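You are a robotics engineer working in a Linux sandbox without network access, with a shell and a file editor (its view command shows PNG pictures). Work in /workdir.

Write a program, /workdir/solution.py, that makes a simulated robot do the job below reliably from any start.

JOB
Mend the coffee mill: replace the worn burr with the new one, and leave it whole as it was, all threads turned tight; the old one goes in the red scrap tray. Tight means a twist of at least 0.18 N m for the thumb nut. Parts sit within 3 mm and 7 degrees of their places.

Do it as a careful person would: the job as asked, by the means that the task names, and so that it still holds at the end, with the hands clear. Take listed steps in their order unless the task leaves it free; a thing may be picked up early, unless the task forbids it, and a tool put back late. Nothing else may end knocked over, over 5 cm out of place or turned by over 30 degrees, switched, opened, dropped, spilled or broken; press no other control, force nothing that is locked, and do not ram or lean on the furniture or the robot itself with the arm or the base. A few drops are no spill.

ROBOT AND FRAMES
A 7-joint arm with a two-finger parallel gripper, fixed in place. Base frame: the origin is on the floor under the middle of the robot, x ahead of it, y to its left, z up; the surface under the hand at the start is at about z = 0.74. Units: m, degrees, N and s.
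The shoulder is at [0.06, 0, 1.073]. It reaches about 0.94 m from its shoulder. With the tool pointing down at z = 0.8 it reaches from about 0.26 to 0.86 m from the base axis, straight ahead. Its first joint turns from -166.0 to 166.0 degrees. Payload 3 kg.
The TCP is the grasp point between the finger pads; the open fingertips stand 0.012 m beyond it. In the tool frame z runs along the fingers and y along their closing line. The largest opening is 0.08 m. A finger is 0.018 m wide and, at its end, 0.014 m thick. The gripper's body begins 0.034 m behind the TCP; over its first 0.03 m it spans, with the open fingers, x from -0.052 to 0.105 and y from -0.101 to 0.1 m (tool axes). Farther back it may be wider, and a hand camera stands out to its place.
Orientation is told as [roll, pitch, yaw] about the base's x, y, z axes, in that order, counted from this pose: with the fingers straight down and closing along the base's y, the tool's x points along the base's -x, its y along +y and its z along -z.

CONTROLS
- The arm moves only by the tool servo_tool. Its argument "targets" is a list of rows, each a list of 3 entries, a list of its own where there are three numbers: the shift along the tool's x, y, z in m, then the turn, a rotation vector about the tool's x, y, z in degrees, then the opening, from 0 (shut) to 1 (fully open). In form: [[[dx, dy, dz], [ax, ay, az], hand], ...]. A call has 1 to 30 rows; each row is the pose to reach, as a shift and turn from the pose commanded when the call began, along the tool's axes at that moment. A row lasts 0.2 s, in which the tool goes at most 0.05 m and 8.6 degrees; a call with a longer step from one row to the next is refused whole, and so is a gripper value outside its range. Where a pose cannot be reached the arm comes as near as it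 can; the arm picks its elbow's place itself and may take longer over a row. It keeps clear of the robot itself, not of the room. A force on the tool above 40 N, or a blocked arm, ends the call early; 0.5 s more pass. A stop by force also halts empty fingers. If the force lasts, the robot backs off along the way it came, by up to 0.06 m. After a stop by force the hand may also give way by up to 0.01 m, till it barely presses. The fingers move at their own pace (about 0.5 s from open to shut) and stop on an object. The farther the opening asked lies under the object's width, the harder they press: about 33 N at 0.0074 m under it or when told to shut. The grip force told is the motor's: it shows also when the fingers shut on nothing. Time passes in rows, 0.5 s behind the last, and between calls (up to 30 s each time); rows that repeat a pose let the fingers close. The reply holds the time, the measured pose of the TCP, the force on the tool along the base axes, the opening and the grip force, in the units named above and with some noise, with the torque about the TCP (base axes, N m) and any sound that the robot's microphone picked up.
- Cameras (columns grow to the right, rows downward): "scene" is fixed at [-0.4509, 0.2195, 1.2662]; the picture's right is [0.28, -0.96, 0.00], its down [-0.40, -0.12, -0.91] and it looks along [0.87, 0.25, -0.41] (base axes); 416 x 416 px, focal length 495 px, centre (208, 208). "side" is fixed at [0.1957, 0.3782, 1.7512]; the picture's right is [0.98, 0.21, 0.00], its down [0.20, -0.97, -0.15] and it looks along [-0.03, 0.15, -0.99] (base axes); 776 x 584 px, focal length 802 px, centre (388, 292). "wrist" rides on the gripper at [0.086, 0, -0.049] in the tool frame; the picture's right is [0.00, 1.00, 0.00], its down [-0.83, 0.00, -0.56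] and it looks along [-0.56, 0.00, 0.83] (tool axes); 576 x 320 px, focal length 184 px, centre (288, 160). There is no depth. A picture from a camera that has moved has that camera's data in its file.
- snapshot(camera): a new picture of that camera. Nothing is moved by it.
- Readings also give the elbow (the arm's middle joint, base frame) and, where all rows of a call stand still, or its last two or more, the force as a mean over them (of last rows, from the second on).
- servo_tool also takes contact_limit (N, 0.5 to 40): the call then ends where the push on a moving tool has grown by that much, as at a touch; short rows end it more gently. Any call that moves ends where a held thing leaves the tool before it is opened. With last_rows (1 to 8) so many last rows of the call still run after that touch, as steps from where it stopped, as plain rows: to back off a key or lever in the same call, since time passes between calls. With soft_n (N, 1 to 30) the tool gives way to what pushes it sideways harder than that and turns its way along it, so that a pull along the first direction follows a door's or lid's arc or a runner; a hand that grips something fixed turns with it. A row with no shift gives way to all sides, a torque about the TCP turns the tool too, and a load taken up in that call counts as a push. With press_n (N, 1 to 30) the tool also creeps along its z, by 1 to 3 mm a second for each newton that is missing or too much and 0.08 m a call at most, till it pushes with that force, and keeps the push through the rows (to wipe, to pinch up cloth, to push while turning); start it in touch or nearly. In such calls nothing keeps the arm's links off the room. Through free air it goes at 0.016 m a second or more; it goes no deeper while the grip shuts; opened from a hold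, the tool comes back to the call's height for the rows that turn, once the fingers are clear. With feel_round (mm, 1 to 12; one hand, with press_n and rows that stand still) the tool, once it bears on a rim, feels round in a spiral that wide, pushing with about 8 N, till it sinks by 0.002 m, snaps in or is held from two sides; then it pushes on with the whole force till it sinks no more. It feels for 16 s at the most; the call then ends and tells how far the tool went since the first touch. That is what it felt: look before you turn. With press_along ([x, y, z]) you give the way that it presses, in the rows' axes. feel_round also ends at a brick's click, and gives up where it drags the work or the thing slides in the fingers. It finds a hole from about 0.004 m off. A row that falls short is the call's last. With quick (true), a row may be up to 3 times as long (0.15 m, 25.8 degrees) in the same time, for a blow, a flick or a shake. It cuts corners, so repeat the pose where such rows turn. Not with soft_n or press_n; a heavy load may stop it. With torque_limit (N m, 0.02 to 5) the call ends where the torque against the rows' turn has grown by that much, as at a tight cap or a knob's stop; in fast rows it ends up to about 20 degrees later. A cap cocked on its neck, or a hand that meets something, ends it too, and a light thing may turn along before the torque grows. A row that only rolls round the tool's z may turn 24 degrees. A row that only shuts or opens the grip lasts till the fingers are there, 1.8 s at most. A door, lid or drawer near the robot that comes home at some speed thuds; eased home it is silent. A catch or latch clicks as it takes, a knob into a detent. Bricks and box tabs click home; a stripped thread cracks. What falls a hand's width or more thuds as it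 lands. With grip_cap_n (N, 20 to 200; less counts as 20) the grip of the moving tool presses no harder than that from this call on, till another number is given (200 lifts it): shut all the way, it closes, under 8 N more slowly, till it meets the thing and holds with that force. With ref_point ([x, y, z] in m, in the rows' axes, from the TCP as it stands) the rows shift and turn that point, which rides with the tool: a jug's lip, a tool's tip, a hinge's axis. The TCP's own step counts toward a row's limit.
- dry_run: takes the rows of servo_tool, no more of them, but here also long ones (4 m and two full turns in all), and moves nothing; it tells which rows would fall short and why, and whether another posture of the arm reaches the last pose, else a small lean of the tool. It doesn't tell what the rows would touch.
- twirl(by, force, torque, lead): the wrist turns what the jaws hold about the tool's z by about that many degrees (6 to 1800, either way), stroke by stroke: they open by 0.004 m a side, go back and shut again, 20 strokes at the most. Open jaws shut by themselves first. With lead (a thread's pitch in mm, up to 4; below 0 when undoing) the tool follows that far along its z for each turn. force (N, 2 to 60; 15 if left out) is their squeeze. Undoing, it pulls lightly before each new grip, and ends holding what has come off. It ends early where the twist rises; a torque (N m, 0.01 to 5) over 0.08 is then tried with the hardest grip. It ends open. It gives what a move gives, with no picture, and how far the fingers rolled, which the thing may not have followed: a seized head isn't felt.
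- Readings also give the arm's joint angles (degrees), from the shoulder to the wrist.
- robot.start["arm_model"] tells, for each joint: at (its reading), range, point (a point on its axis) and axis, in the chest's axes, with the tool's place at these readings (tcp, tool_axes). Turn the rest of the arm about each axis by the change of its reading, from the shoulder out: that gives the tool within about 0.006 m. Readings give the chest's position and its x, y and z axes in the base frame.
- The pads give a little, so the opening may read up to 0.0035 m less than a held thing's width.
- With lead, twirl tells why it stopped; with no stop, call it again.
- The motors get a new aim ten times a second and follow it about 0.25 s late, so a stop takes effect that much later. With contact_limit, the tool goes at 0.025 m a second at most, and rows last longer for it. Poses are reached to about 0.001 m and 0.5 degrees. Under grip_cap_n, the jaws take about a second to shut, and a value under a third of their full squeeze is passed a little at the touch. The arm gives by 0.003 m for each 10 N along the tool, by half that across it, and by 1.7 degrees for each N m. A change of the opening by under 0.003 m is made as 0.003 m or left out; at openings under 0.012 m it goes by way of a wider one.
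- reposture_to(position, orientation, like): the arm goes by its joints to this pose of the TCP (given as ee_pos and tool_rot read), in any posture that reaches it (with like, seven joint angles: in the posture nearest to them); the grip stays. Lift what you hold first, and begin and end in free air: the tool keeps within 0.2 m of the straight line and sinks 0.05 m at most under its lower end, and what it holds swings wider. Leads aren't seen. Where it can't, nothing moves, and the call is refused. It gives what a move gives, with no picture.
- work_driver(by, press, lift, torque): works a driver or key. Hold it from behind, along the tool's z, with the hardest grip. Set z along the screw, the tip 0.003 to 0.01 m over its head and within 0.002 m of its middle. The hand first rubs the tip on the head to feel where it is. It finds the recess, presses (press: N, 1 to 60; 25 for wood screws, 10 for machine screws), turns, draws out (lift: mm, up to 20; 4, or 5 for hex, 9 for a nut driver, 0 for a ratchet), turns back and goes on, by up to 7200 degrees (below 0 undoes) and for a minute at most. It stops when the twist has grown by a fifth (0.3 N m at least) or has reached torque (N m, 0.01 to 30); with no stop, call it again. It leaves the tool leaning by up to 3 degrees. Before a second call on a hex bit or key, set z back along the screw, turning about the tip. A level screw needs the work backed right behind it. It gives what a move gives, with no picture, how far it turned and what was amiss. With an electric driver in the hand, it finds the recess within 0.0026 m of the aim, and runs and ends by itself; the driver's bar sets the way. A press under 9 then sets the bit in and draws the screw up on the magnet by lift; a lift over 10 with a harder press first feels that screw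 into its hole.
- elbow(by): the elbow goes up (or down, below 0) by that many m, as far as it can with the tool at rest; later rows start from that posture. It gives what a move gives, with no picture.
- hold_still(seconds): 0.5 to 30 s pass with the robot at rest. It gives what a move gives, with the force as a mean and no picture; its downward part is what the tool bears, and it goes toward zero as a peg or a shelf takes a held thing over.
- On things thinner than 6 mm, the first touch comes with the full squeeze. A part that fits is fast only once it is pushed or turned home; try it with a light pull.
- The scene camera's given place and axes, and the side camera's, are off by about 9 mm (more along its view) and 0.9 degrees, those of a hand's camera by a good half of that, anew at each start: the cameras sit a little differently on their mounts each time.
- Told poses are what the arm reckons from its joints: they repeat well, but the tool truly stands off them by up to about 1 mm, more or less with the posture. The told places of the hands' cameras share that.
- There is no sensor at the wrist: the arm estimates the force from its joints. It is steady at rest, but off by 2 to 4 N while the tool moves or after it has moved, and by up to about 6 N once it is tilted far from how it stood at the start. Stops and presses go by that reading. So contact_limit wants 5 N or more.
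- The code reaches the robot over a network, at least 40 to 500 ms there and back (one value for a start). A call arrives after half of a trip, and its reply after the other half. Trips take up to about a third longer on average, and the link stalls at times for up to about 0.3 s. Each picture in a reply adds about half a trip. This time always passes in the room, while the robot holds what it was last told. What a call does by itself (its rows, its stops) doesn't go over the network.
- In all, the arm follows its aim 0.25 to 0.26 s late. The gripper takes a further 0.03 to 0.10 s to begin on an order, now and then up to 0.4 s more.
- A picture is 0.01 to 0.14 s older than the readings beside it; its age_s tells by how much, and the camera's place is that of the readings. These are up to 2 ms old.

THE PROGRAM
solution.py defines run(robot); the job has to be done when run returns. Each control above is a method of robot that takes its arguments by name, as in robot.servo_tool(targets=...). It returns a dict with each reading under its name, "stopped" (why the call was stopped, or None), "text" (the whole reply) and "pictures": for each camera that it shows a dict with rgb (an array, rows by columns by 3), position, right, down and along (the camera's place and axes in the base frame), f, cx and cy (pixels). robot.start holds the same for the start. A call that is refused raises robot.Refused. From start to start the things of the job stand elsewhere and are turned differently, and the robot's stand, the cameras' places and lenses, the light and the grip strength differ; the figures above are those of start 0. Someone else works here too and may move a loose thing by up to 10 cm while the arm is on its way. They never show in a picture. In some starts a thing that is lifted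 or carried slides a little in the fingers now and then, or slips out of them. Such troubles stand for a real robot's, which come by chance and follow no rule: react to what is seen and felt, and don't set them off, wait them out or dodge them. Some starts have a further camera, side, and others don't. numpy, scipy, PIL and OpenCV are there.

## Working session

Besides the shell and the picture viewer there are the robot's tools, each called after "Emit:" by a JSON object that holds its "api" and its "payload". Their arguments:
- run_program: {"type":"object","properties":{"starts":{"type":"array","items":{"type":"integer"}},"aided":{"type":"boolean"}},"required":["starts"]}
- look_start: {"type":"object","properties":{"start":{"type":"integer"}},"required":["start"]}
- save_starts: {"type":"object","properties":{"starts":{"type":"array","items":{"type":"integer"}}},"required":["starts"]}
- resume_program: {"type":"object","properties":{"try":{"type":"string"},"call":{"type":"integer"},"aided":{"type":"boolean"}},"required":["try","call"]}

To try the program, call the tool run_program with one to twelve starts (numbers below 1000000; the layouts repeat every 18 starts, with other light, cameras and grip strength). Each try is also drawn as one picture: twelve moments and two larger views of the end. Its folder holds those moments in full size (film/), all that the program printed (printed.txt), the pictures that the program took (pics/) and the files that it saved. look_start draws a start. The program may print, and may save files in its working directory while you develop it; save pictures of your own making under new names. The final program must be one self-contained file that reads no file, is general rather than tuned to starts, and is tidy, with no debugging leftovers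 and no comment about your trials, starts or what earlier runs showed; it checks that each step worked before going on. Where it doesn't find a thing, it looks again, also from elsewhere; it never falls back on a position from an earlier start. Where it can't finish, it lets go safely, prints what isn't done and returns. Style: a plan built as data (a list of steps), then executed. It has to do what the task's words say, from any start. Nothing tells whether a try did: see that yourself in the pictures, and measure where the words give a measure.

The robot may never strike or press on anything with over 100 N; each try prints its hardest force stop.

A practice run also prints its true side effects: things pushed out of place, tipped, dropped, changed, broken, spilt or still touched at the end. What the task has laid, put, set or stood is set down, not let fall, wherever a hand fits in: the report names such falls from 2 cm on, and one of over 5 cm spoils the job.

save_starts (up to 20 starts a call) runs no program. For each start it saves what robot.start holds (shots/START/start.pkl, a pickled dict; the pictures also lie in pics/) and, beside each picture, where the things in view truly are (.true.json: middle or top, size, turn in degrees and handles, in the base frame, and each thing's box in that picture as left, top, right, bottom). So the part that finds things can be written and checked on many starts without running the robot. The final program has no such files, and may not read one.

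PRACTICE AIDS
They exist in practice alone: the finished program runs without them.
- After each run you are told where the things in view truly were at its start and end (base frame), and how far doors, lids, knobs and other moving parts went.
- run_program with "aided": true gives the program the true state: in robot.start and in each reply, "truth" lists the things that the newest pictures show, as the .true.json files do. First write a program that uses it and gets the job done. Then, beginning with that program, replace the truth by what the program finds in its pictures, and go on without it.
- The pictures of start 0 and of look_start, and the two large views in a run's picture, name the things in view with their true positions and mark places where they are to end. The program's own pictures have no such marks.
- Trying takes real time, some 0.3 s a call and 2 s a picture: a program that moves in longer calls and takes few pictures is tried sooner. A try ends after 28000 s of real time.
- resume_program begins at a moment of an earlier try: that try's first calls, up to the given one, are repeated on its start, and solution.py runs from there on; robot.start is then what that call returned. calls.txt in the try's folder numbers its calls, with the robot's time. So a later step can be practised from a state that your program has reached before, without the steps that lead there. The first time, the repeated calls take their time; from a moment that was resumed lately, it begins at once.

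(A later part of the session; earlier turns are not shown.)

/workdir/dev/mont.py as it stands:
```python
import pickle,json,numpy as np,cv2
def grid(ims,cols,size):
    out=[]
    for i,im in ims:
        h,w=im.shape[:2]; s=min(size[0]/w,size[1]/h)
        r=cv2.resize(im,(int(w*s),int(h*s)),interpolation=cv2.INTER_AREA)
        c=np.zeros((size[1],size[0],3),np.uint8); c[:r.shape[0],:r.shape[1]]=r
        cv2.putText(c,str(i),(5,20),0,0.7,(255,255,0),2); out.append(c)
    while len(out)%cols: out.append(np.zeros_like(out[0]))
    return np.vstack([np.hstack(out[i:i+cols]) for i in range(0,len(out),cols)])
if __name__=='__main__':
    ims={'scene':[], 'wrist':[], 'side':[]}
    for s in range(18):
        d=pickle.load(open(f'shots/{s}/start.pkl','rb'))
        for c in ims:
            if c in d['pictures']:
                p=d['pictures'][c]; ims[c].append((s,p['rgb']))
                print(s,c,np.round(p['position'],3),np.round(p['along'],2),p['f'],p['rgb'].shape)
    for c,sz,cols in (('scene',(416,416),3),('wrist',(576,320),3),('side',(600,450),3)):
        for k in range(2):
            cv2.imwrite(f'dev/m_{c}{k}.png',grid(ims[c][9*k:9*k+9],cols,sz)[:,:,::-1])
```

View /workdir/dev/m_side0.png

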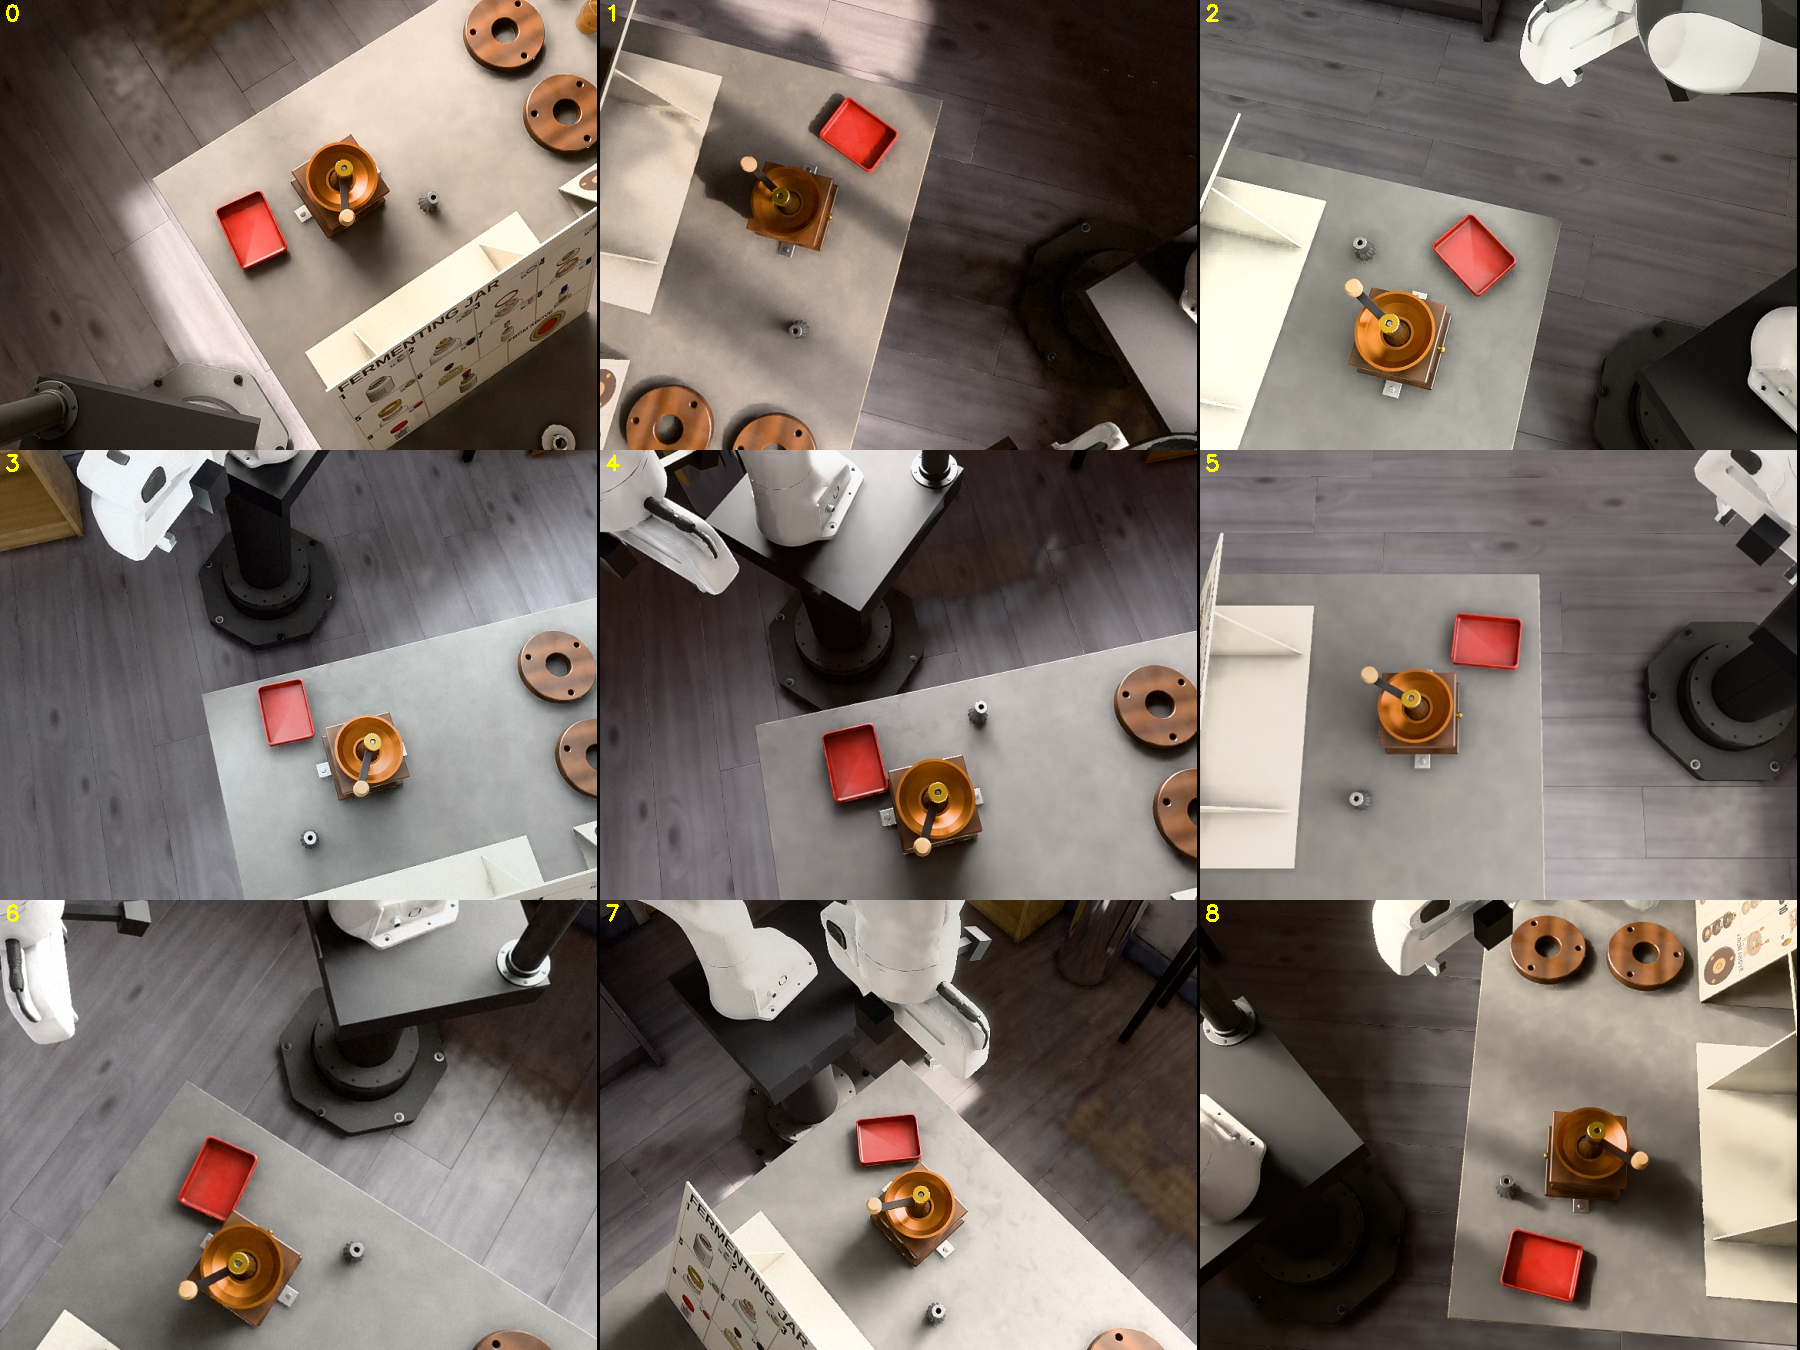

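View /workdir/dev/m_side1.png

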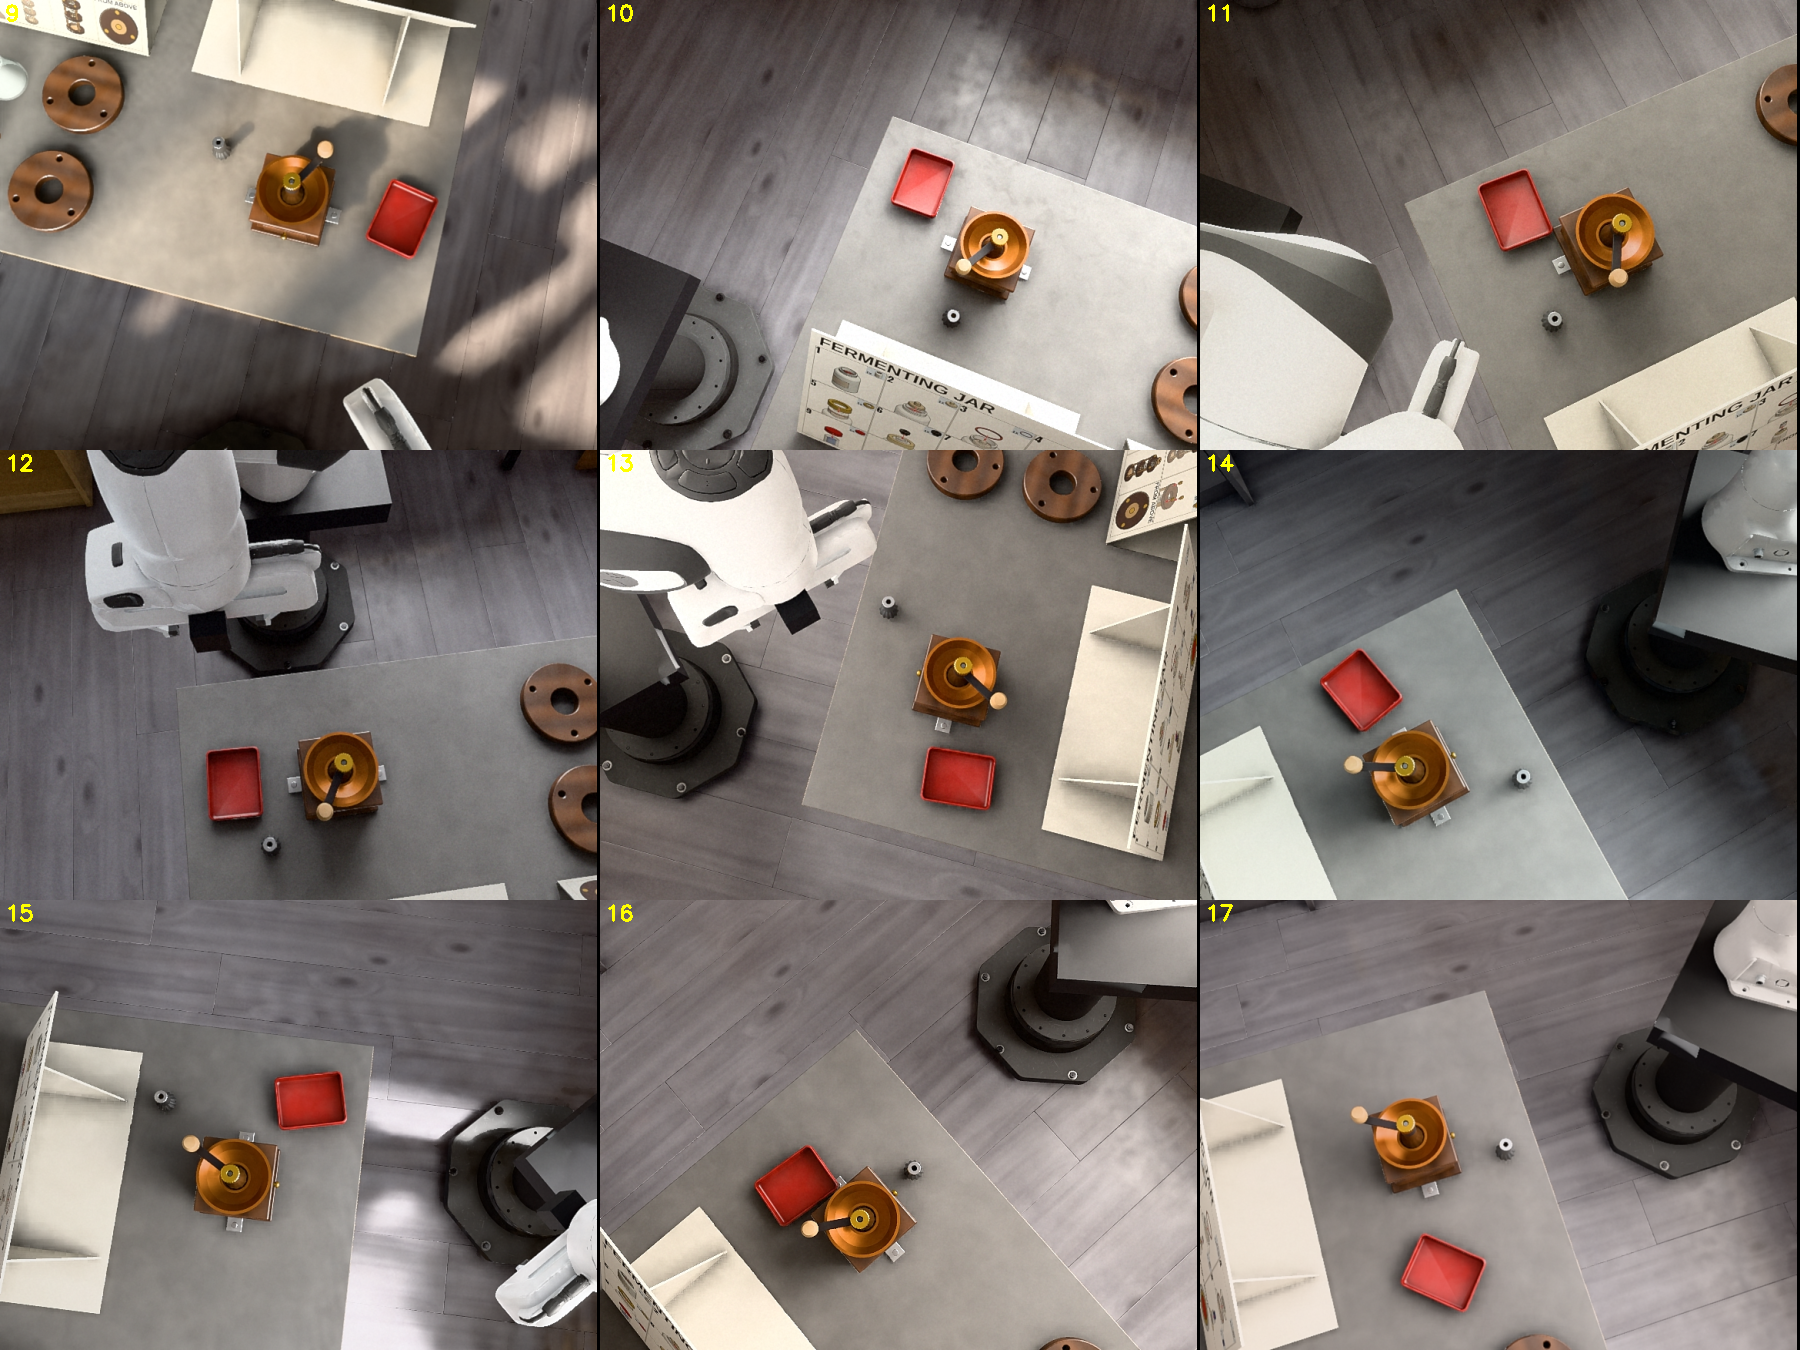

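View /workdir/dev/m_scene0.png

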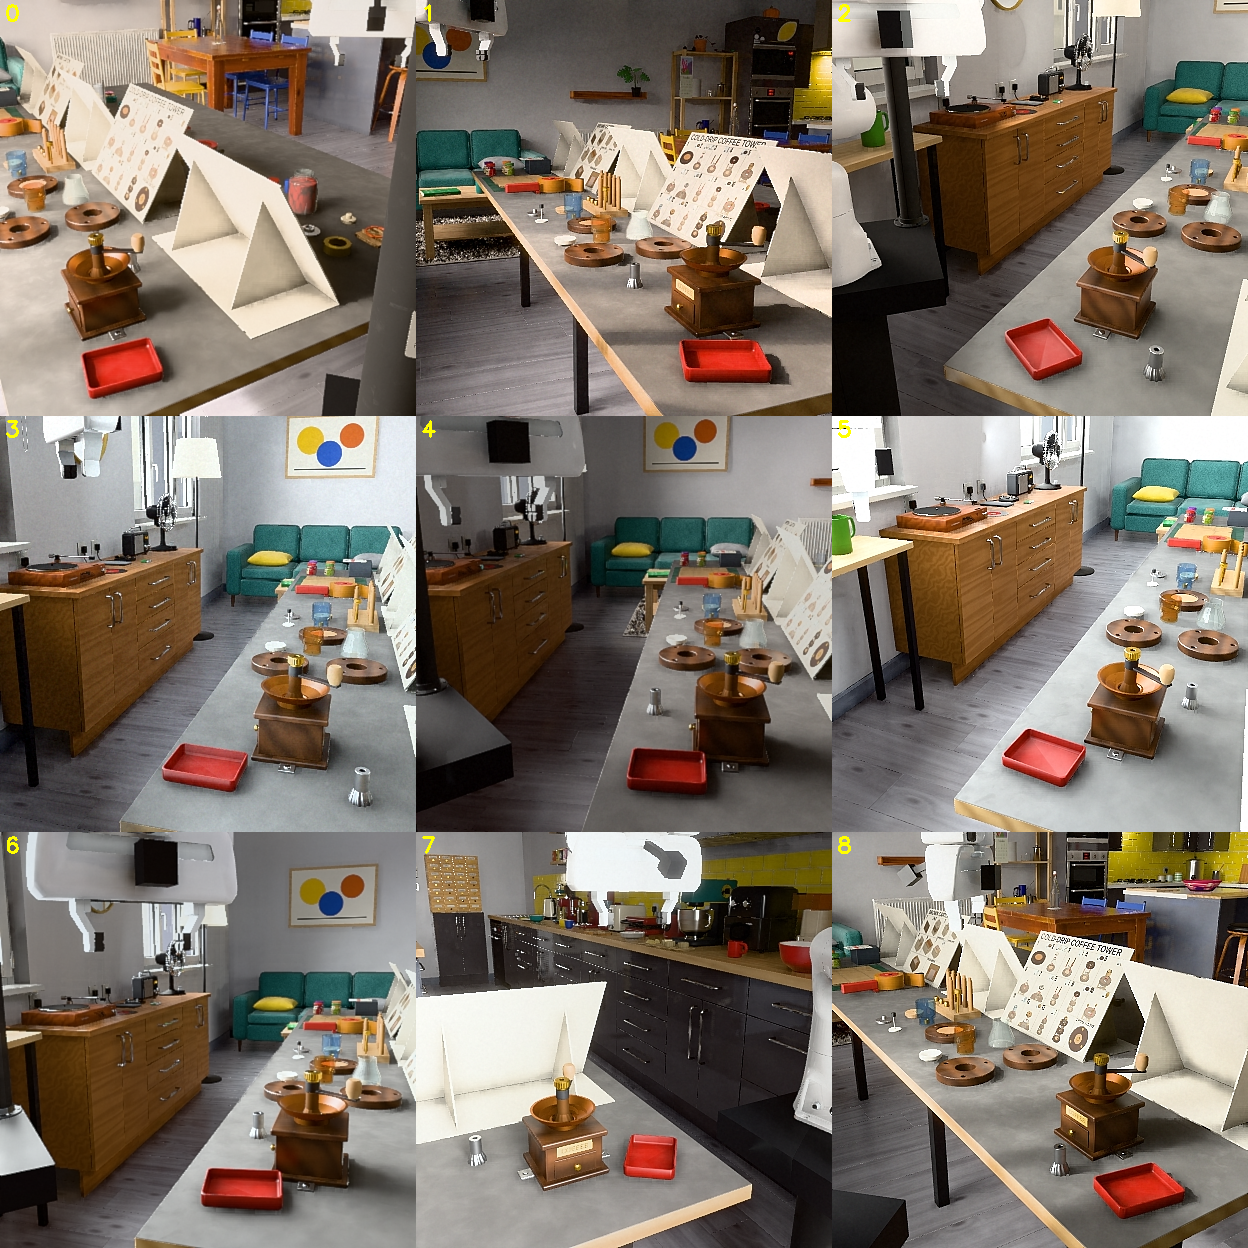

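View /workdir/dev/m_wrist0.png

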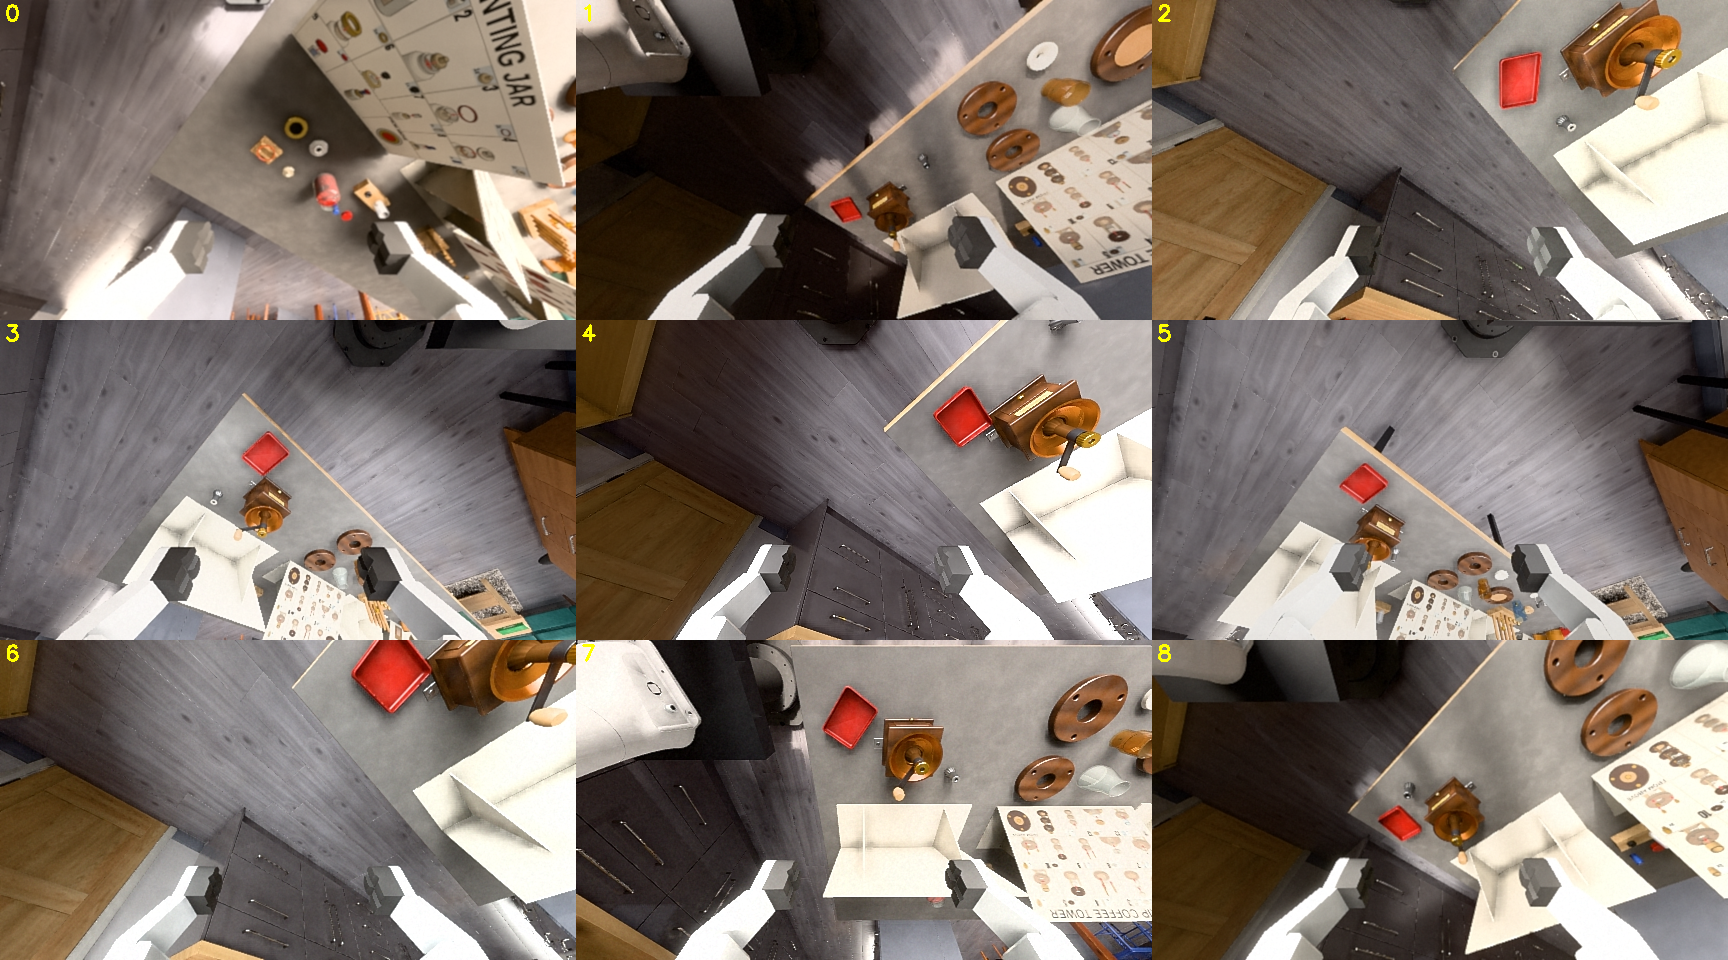

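```bash
cd /workdir; cat > dev/zoom0.py <<'E'
import pickle,json,numpy as np,cv2
def proj(p,X):
    d=np.array(X)-p['position']; z=d@p['along']
    return np.array([p['cx']+p['f']*(d@p['right'])/z,p['cy']+p['f']*(d@p['down'])/z])
out=[];out2=[]
for s,c in ((7,'scene'),(1,'scene'),(2,'scene'),(4,'wrist'),(2,'side'),(6,'side')):
    d=pickle.load(open(f'shots/{s}/start.pkl','rb'))
    T={t['name']:t for t in json.load(open(f'shots/{s}/pics/000_{c}.true.json'))['things']}
    p=d['pictures'][c]
    u=proj(p,T['worn burr']['centre'])
    w=60 if c!='side' else 80
    im=cv2.getRectSubPix(p['rgb'],(2*w,2*w),tuple(map(float,u)))
    out.append(cv2.resize(im,(540,540),interpolation=cv2.INTER_CUBIC))
    u=proj(p,T['new burr']['centre'])
    im=cv2.getRectSubPix(p['rgb'],(50,50),tuple(map(float,u)))
    out2.append(cv2.resize(im,(270,270),interpolation=cv2.INTER_CUBIC))
cv2.imwrite('dev/z.png',np.vstack([np.hstack(out[:3]),np.hstack(out[3:]),np.hstack(out2)])[:,:,::-1])
E
python3 dev/zoom0.py
```

```text
(no output)
```

View /workdir/dev/z.png

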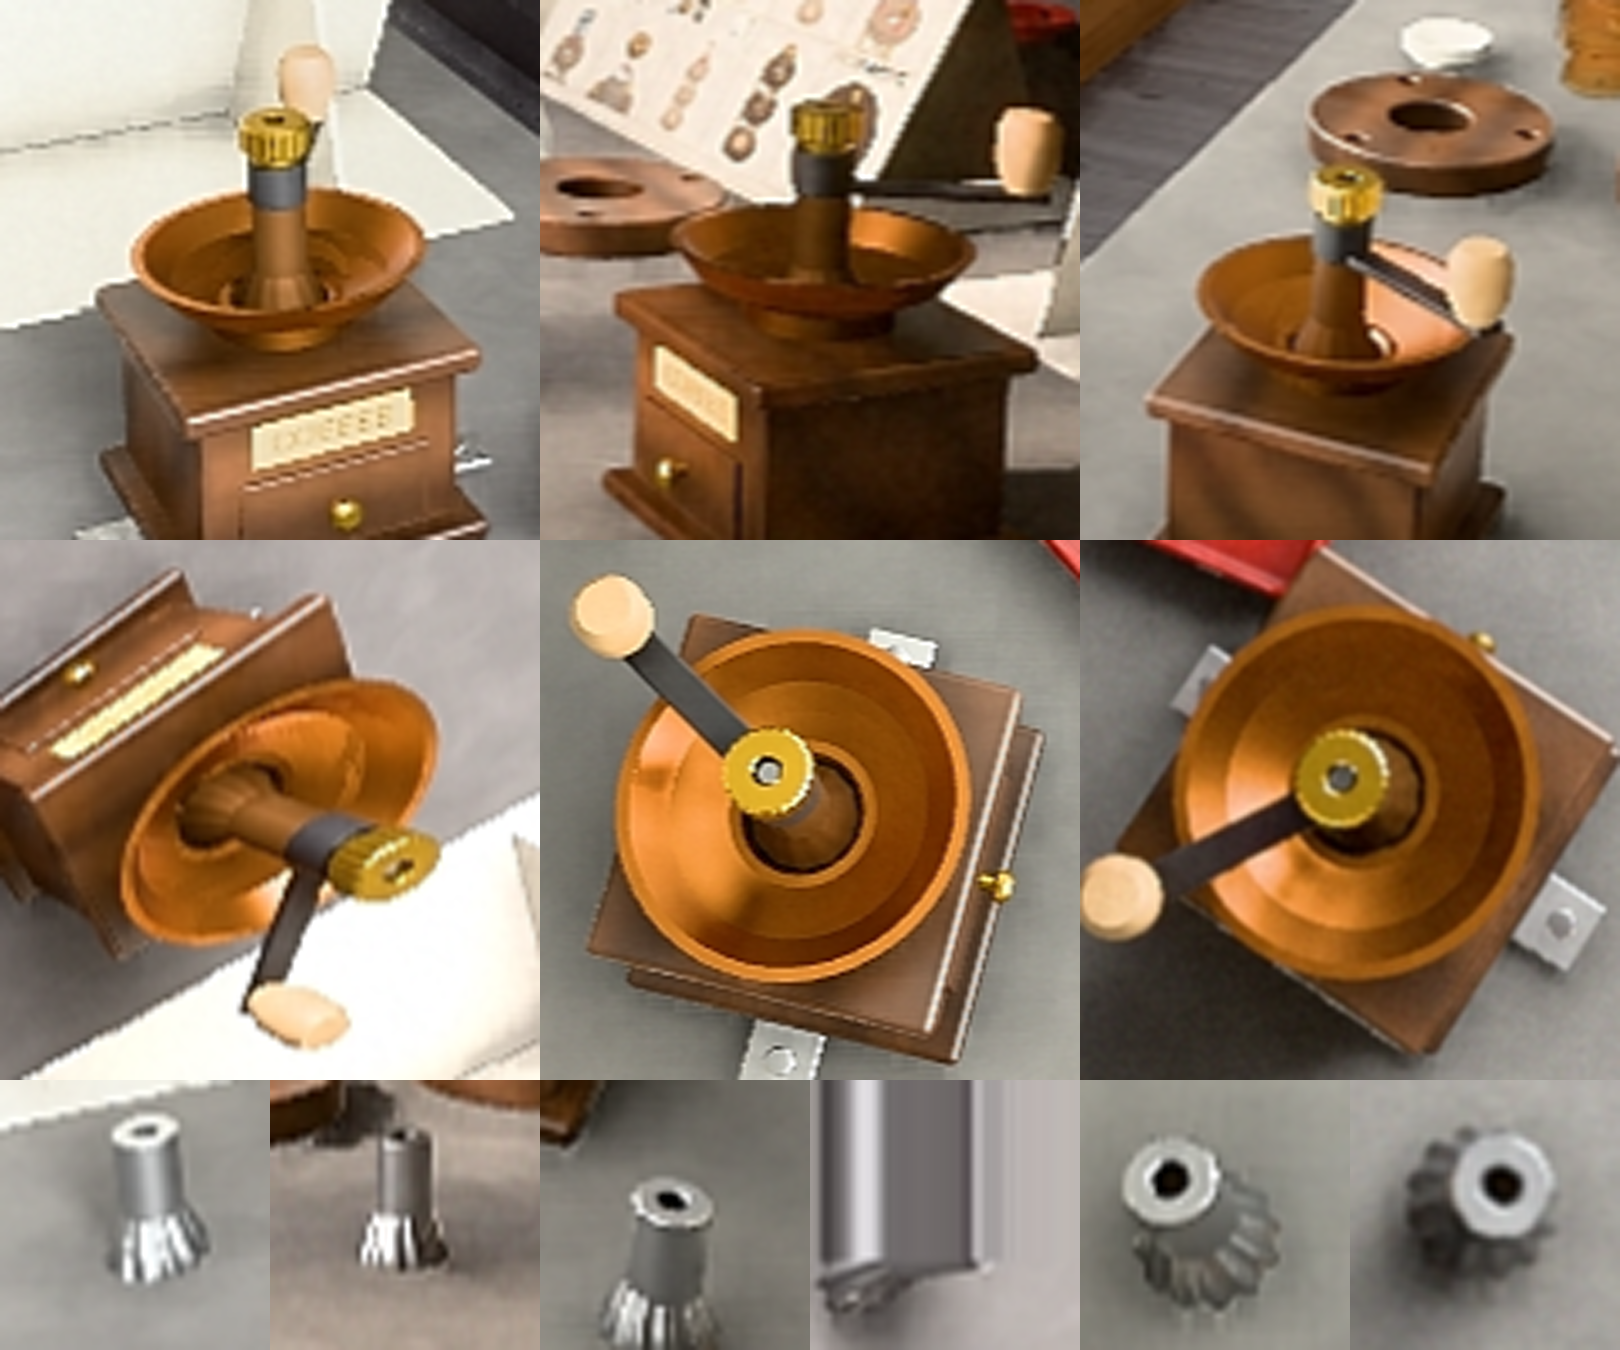

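```bash
cd /workdir; cat > dev/base.py <<'E'
import numpy as np, pickle, time
from scipy.spatial.transform import Rotation as Rot
R0=np.diag([-1.,1.,-1.])
def rot_of(rpy): return Rot.from_euler('xyz',rpy,degrees=True).as_matrix()@R0
def down(yaw): return rot_of([0,0,yaw])
class Arm:
    def __init__(s,robot):
        s.r=robot; s.last=robot.start; s.hand=min(1,robot.start['grip_width']/0.08); s.n=0; s.shots=[]
    @property
    def p(s): return np.array(s.last['ee_pos'])
    @property
    def R(s): return rot_of(s.last['tool_rot'])
    def call(s,name,show=True,**k):
        t=time.time()
        r=getattr(s.r,name)(**k)
        if 'ee_pos' in r: s.last=r
        if show: print('##',name,{a:b for a,b in k.items() if a!='targets'},'pics',list(r.get('pictures',{})),'\n',r['text'])
        else: print('#',name,r.get('clock'),r.get('ee_pos'),r.get('tool_rot'),'F',r.get('ft_force'),'T',r.get('ft_torque'),'w',r.get('grip_width'),r.get('gripper_force'),r['stopped'])
        return r
    def move(s,p,R=None,hand=None,step=0.04,hold=1,show=False,**k):
        if hand is not None: s.hand=hand
        if R is None: R=s.R
        d=s.R.T@(np.array(p)-s.p); a=Rot.from_matrix(s.R.T@R).as_rotvec(degrees=True)
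        n=int(max(1,np.ceil(np.linalg.norm(d)/step),np.ceil(np.linalg.norm(a)/8)))
        rows=[[list(d*i/n),list(a*i/n),s.hand] for i in range(1,n+1)]
        rows+= [rows[-1]]*hold
        return s.call('servo_tool',show=show,targets=rows[:30],**k)
    def snap(s,tag,cam='wrist'):
        r=s.r.snapshot(camera=cam)
        p=dict(r['pictures'][cam]); p['tag']=tag; p['ee_pos']=s.last['ee_pos']; p['tool_rot']=s.last['tool_rot']; p['truth']=r.get('truth'); p['w']=s.last['grip_width']
        s.shots.append(p); pickle.dump(s.shots,open('shots.pkl','wb'))
        return r
def truth(r):
    t=r['truth']
    if isinstance(t,dict): t=t['things']
    return {x['name']:x for x in t}
E
cat dev/base.py > solution.py; cat >> solution.py <<'E'
def run(robot):
    a=Arm(robot)
    print(robot.start['truth'])
    T=truth(robot.start)
    c=np.array(T['thumb nut']['centre'])
    yaw=T['mill crank']['yaw']+90
    a.move([c[0],c[1],1.05],down(yaw),show=True)
    r=a.snap('above'); print(r['text'], list(r))
    yaw=T['mill crank']['yaw']+180
    a.move([c[0],c[1],0.95],down(yaw-90)); a.snap('a')
    a.move([c[0],c[1],0.95],down(yaw-180)); a.snap('b')
    a.move([c[0],c[1],0.95],down(yaw-90))
    a.move([c[0],c[1],0.95],down(yaw)); a.snap('c')
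    a.move([c[0],c[1],0.92],down(yaw),hand=0.5); a.snap('d')
    a.move([c[0],c[1],0.898],down(yaw),hand=0.5,step=0.01,contact_limit=8,show=True); a.snap('e')
    a.call('twirl',by=-1800,force=25,lead=-1.0)
    a.snap('f'); a.snap('f','scene')
E
```

```text
(no output)
```

Emit:
{"api": "run_program", "payload": {"starts": [7], "aided": true}}

```text
start 7: the program ran to its end; ended at 80 s after 16 calls; force stops 0; side effects: none; picture: runs/002_start7/film.png
truly, at the start (base frame, m): new burr middle [0.201, 0.712, 0.762], turned 84.0 degrees; mill crank middle [0.15, 0.562, 0.882], turned -30.0 degrees; thumb nut middle [0.12, 0.58, 0.89], turned -90.0 degrees; worn burr middle [0.12, 0.58, 0.844], turned -90.0 degrees; scrap top [0.063, 0.442, 0.744], turned -36.0 degrees; red scrap tray middle [0.063, 0.442, 0.75], turned -36.0 degrees
truly, at the end (base frame, m): new burr middle [0.201, 0.712, 0.762], turned 84.0 degrees; mill crank middle [0.151, 0.562, 0.881], turned -29.0 degrees; thumb nut middle [0.12, 0.58, 0.894], turned 68.0 degrees; worn burr middle [0.12, 0.58, 0.844], turned -90.0 degrees; scrap top [0.063, 0.442, 0.744], turned -36.0 degrees; red scrap tray middle [0.063, 0.442, 0.75], turned -36.0 degrees; fermenting jar leaflet middle [0.406, 0.6, 0.873], turned 90.0 degrees; tower ring middle [0.045, 0.975, 0.75], turned -90.0 degrees
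.026, 0.026, 0.015], 'yaw': -90.0, 'tilt': 0, 'foot_top_z': [0.883, 0.898]}, {'name': 'worn burr', 'centre': [0.12, 0.58, 0.844], 'size': [0.033, 0.033, 0.045], 'yaw': -90.0, 'tilt': 0, 'foot_top_z': [0.822, 0.867]}, {'name': 'scrap', 'top': [0.063, 0.442, 0.744], 'size': [0.104, 0.079], 'yaw': -36.0}, {'name': 'red scrap tray', 'centre': [0.063, 0.442, 0.75], 'size': [0.11, 0.085, 0.02], 'yaw': -36.0, 'tilt': 0, 'foot_top_z': [0.74, 0.76]}]
## servo_tool {} pics [] 
 clock: 2.4
ee_pos: [0.1199, 0.5801, 1.0495]
tool_rot: [-0.2, 0.1, 60.2]
ft_force: [0.2, 0.0, 0.6]
ft_torque: [-0.03, -0.12, 0.02]
grip_width: 0.08
gripper_force: 0.0
joint angles: [58.4, 8.0, 26.8, 112.6, -4.3, 60.4, 26.9]
elbow: [0.0902, 0.119, 1.3761]
joints allow a turn about the tool's z of: [90.0, -270.0]
chest position: [0.0001, 0.0001, 1.0731]
chest axes: [[1.0, 0.0, 0.0], [0.0, 1.0, -0.0001], [0.0, 0.0001, 1.0]]
taken ['stopped', 'text', 'taken', 'truth', 'pictures']
# servo_tool 3.8 [0.1199, 0.5799, 0.9511] [0.3, -0.2, 60.1] F [1.6, -1.3, 1.0] T [0.17, 0.14, -0.04] w 0.08 0.0 None
# servo_tool 7.1 [0.12, 0.5803, 0.9498] [-0.1, -0.2, -30.2] F [-1.5, -1.9, 0.9] T [0.16, -0.11, -0.11] w 0.08 0.1 None
# servo_tool 10.3 [0.1196, 0.5797, 0.9498] [-0.1, -0.2, 60.1] F [0.1, -0.1, 1.4] T [0.01, -0.11, -0.05] w 0.08 0.1 None
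# servo_tool 13.5 [0.1205, 0.5796, 0.9496] [0.2, -0.2, 149.9] F [-0.2, -0.6, 0.4] T [0.05, -0.15, 0.06] w 0.08 0.0 None
# servo_tool 14.5 [0.1193, 0.5806, 0.9206] [-0.1, -0.1, 149.8] F [1.4, -1.6, 0.6] T [0.11, 0.05, -0.05] w 0.04 0.1 None
## servo_tool {'contact_limit': 8} pics [] 
 clock: 16.3
ee_pos: [0.1209, 0.5799, 0.8977]
tool_rot: [0.0, -0.1, 150.3]
ft_force: [0.2, -0.5, -0.8]
ft_torque: [0.01, 0.02, -0.07]
grip_width: 0.04
gripper_force: 0.0
joint angles: [50.0, 23.6, 34.8, 119.5, -19.7, 42.5, -53.0]
elbow: [0.145, 0.175, 1.3351]
joints allow a turn about the tool's z of: [190.0, -180.0]
chest position: [0.0, -0.0, 1.0731]
chest axes: [[1.0, 0.0, 0.0], [0.0, 1.0, 0.0], [0.0, 0.0, 1.0]]
## twirl {'by': -1800, 'force': 25, 'lead': -1.0} pics [] 
 clock: 79.4
ee_pos: [0.1199, 0.5801, 0.9009]
tool_rot: [0.6, -0.2, -49.6]
ft_force: [0.3, -0.5, 0.7]
mean force: [0.34, -0.53, 0.78]
ft_torque: [0.13, -0.02, 0.11]
grip_width: 0.0393
gripper_force: 0.1
joint angles: [23.4, 41.4, 65.5, 116.9, -48.7, 54.3, -194.9]
elbow: [0.2461, 0.1619, 1.287]
chest position: [0.0, -0.0, 1.0731]
chest axes: [[1.0, 0.0, 0.0], [0.0, 1.0, 0.0], [0.0, 0.0, 1.0]]
fingers rolled: -880.0
strokes: 6
```

```bash
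cd /workdir; ls -R runs/002_start7; cat runs/002_start7/calls.txt | cut -c1-200; cat > dev/show.py <<'E'
import pickle,sys,numpy as np,cv2
sys.path.insert(0,'dev')
from mont import grid
sh=pickle.load(open(sys.argv[1]+'/shots.pkl','rb'))
idx=[int(x) for x in sys.argv[2].split(',')] if len(sys.argv)>2 and sys.argv[2]!='all' else range(len(sh))
cols=int(sys.argv[3]) if len(sys.argv)>3 else 2
k=float(sys.argv[4]) if len(sys.argv)>4 else 1.5
ims=[(f"{i} {sh[i]['tag']}",cv2.resize(sh[i]['rgb'],None,fx=2,fy=2,interpolation=cv2.INTER_CUBIC)) for i in idx]
cv2.imwrite('dev/z.png',grid(ims,cols,(int(576*k),int(320*k)))[:,:,::-1])
E
python3 dev/show.py runs/002_start7
```

```text
runs/002_start7:
calls.txt
film
film.png
pics
printed.txt
shots.pkl
solution.py

runs/002_start7/film:
00_0s.png
01_0s.png
02_7s.png
03_7s.png
04_13s.png
05_13s.png
06_79s.png
07_79s.png
08_80s.png
09_80s.png
10_80s.png
11_80s.png

runs/002_start7/pics:
000_scene.json
000_scene.png
000_side.json
000_side.png
000_wrist.json
000_wrist.png
002_wrist.json
002_wrist.png
004_wrist.json
004_wrist.png
007_wrist.json
007_wrist.png
011_wrist.json
011_wrist.png
013_wrist.json
013_wrist.png
015_wrist.json
015_wrist.png
018_wrist.json
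018_wrist.png
019_scene.json
019_scene.png
1 2.4 s servo_tool
2 2.5 s snapshot
3 3.8 s servo_tool
4 3.9 s snapshot
5 7.1 s servo_tool
6 7.1 s snapshot
7 10.3 s servo_tool
8 13.5 s servo_tool
9 13.5 s snapshot
10 14.5 s servo_tool
11 14.6 s snapshot
12 16.3 s servo_tool
13 16.3 s snapshot
14 79.4 s twirl
15 79.4 s snapshot
16 79.5 s snapshot
```

View /workdir/dev/z.png

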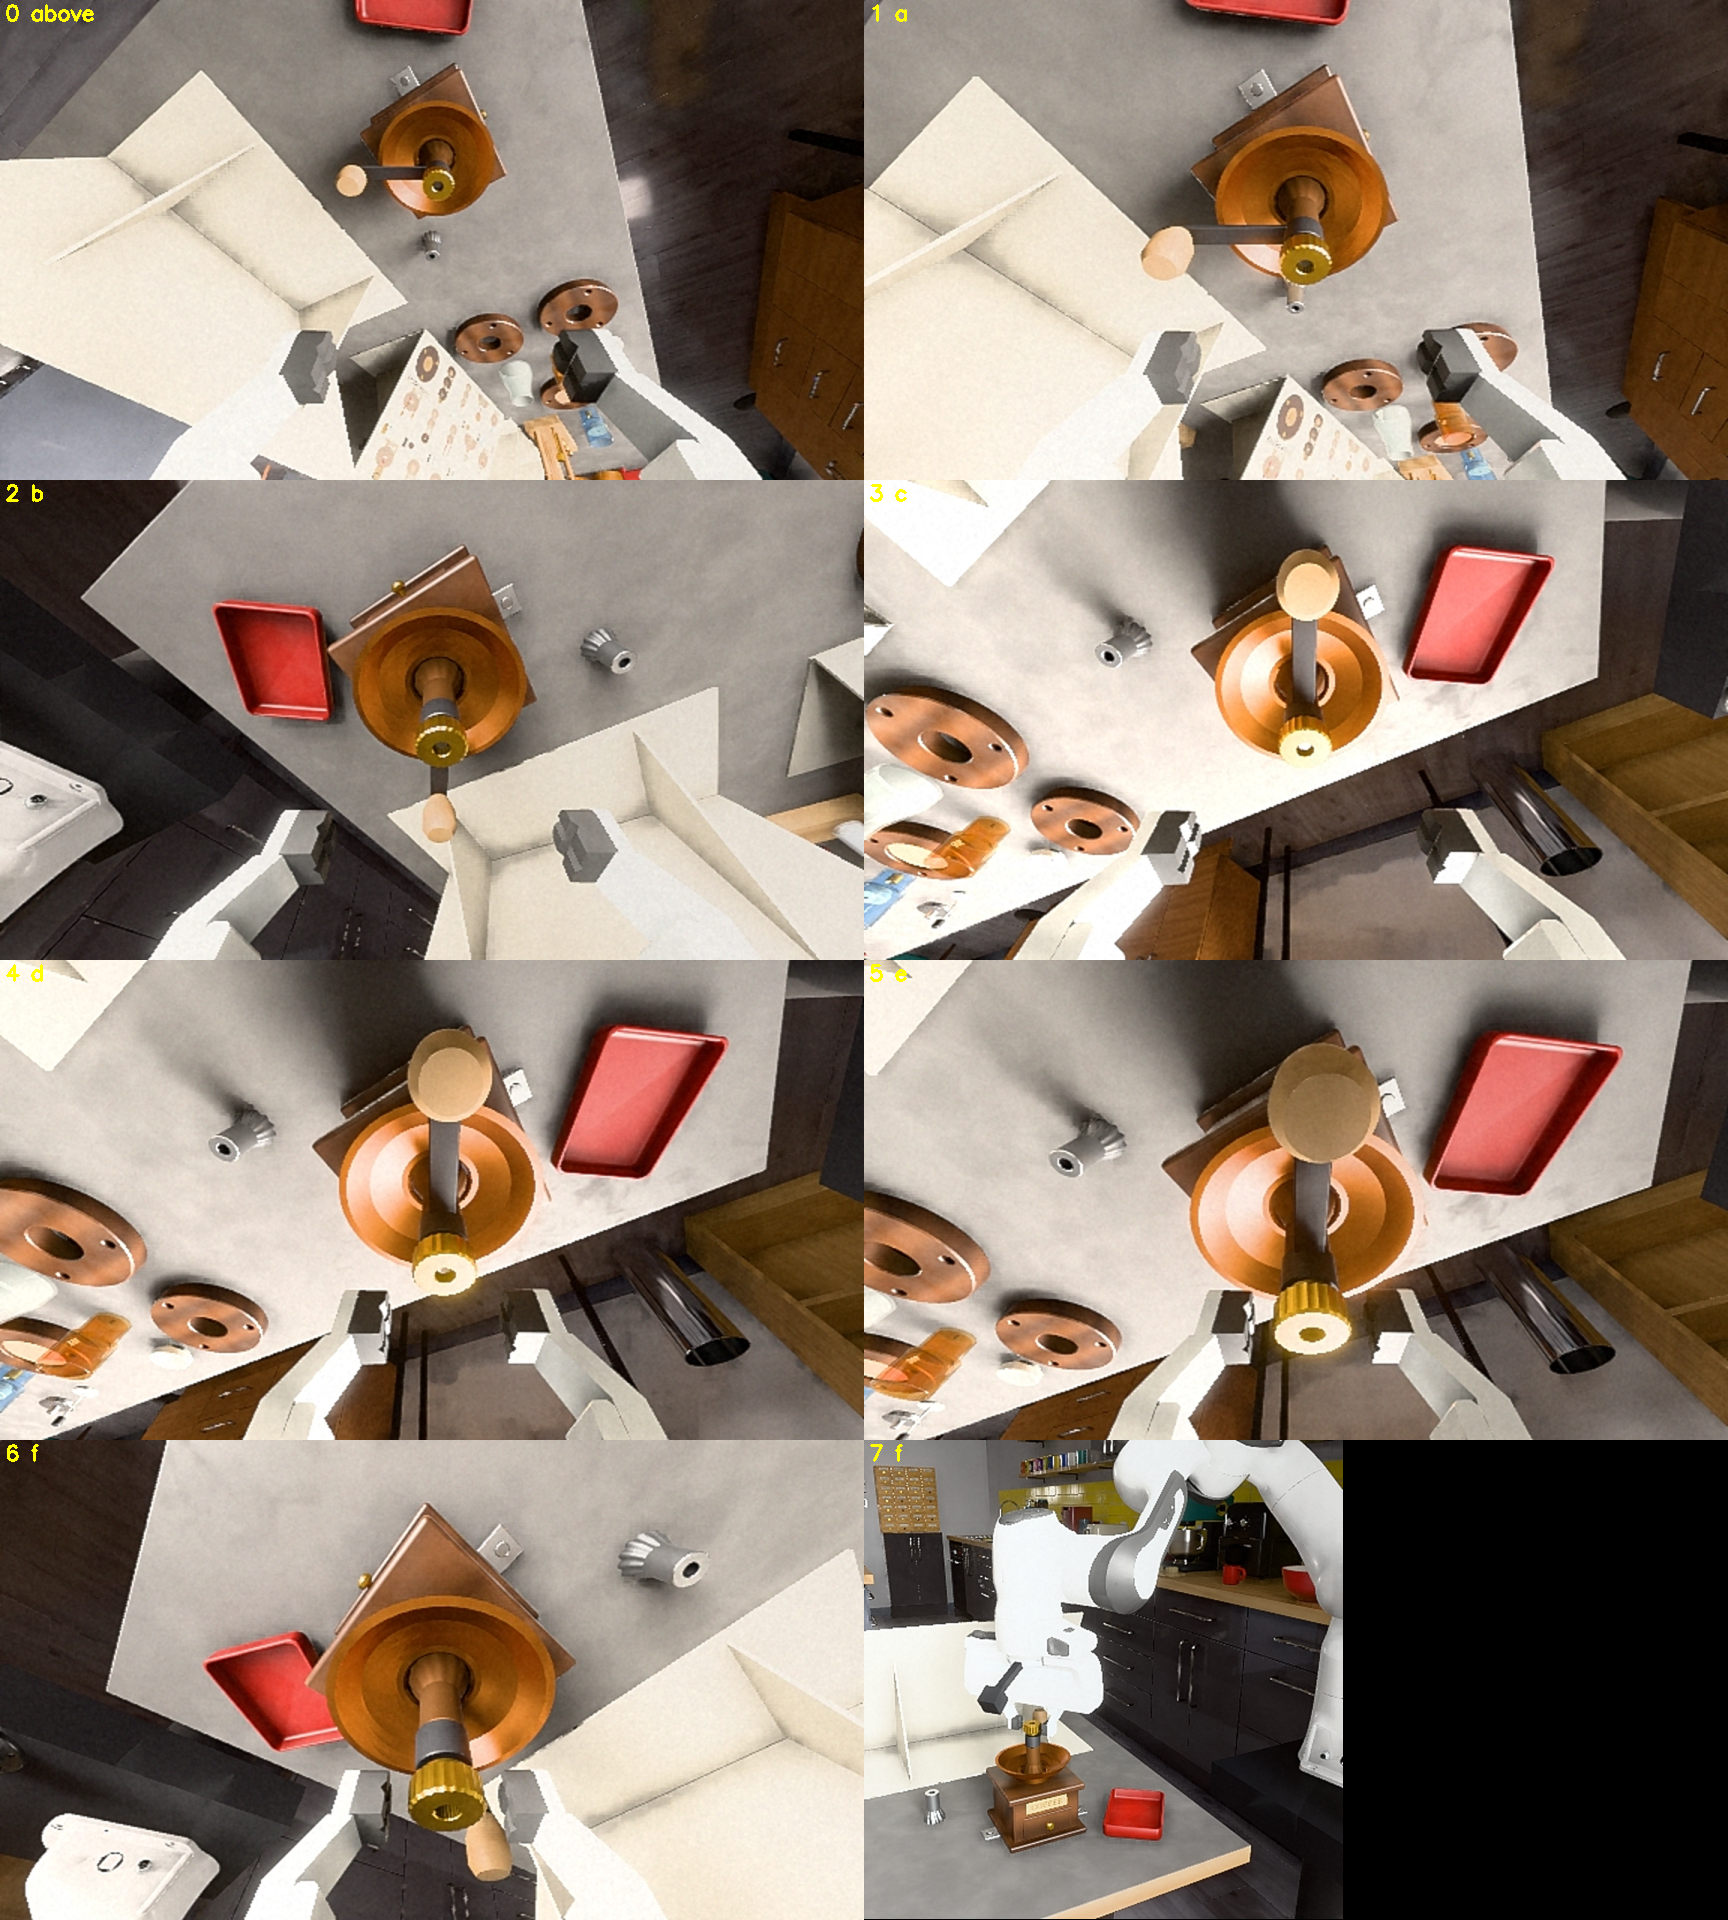

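```bash
cd /workdir; cat dev/base.py > solution.py; cat >> solution.py <<'E'
def tt(r,*names):
    T=truth(r)
    for n in names:
        if n in T: print('   T',n,T[n]['centre'],T[n]['yaw'],T[n]['tilt'],T[n]['foot_top_z'])
def run(robot):
    a=Arm(robot)
    print(list(robot.start))
    if 'ee_pos' not in robot.start: a.last=robot.hold_still(seconds=0.5)
    c=np.array([0.12,0.58])
    for i in range(4):
        r=a.call('twirl',by=-720,force=25,lead=-1.5)
        tt(a.snap('tw'),'thumb nut','mill crank')
        if r['gripper_force']>3: break
E
sed -i "s/s.hand=min(1,robot.start\['grip_width'\]\/0.08)/s.hand=min(1,robot.start.get('grip_width',0.08)\/0.08)/" solution.py dev/base.py
```

```text
(no output)
```

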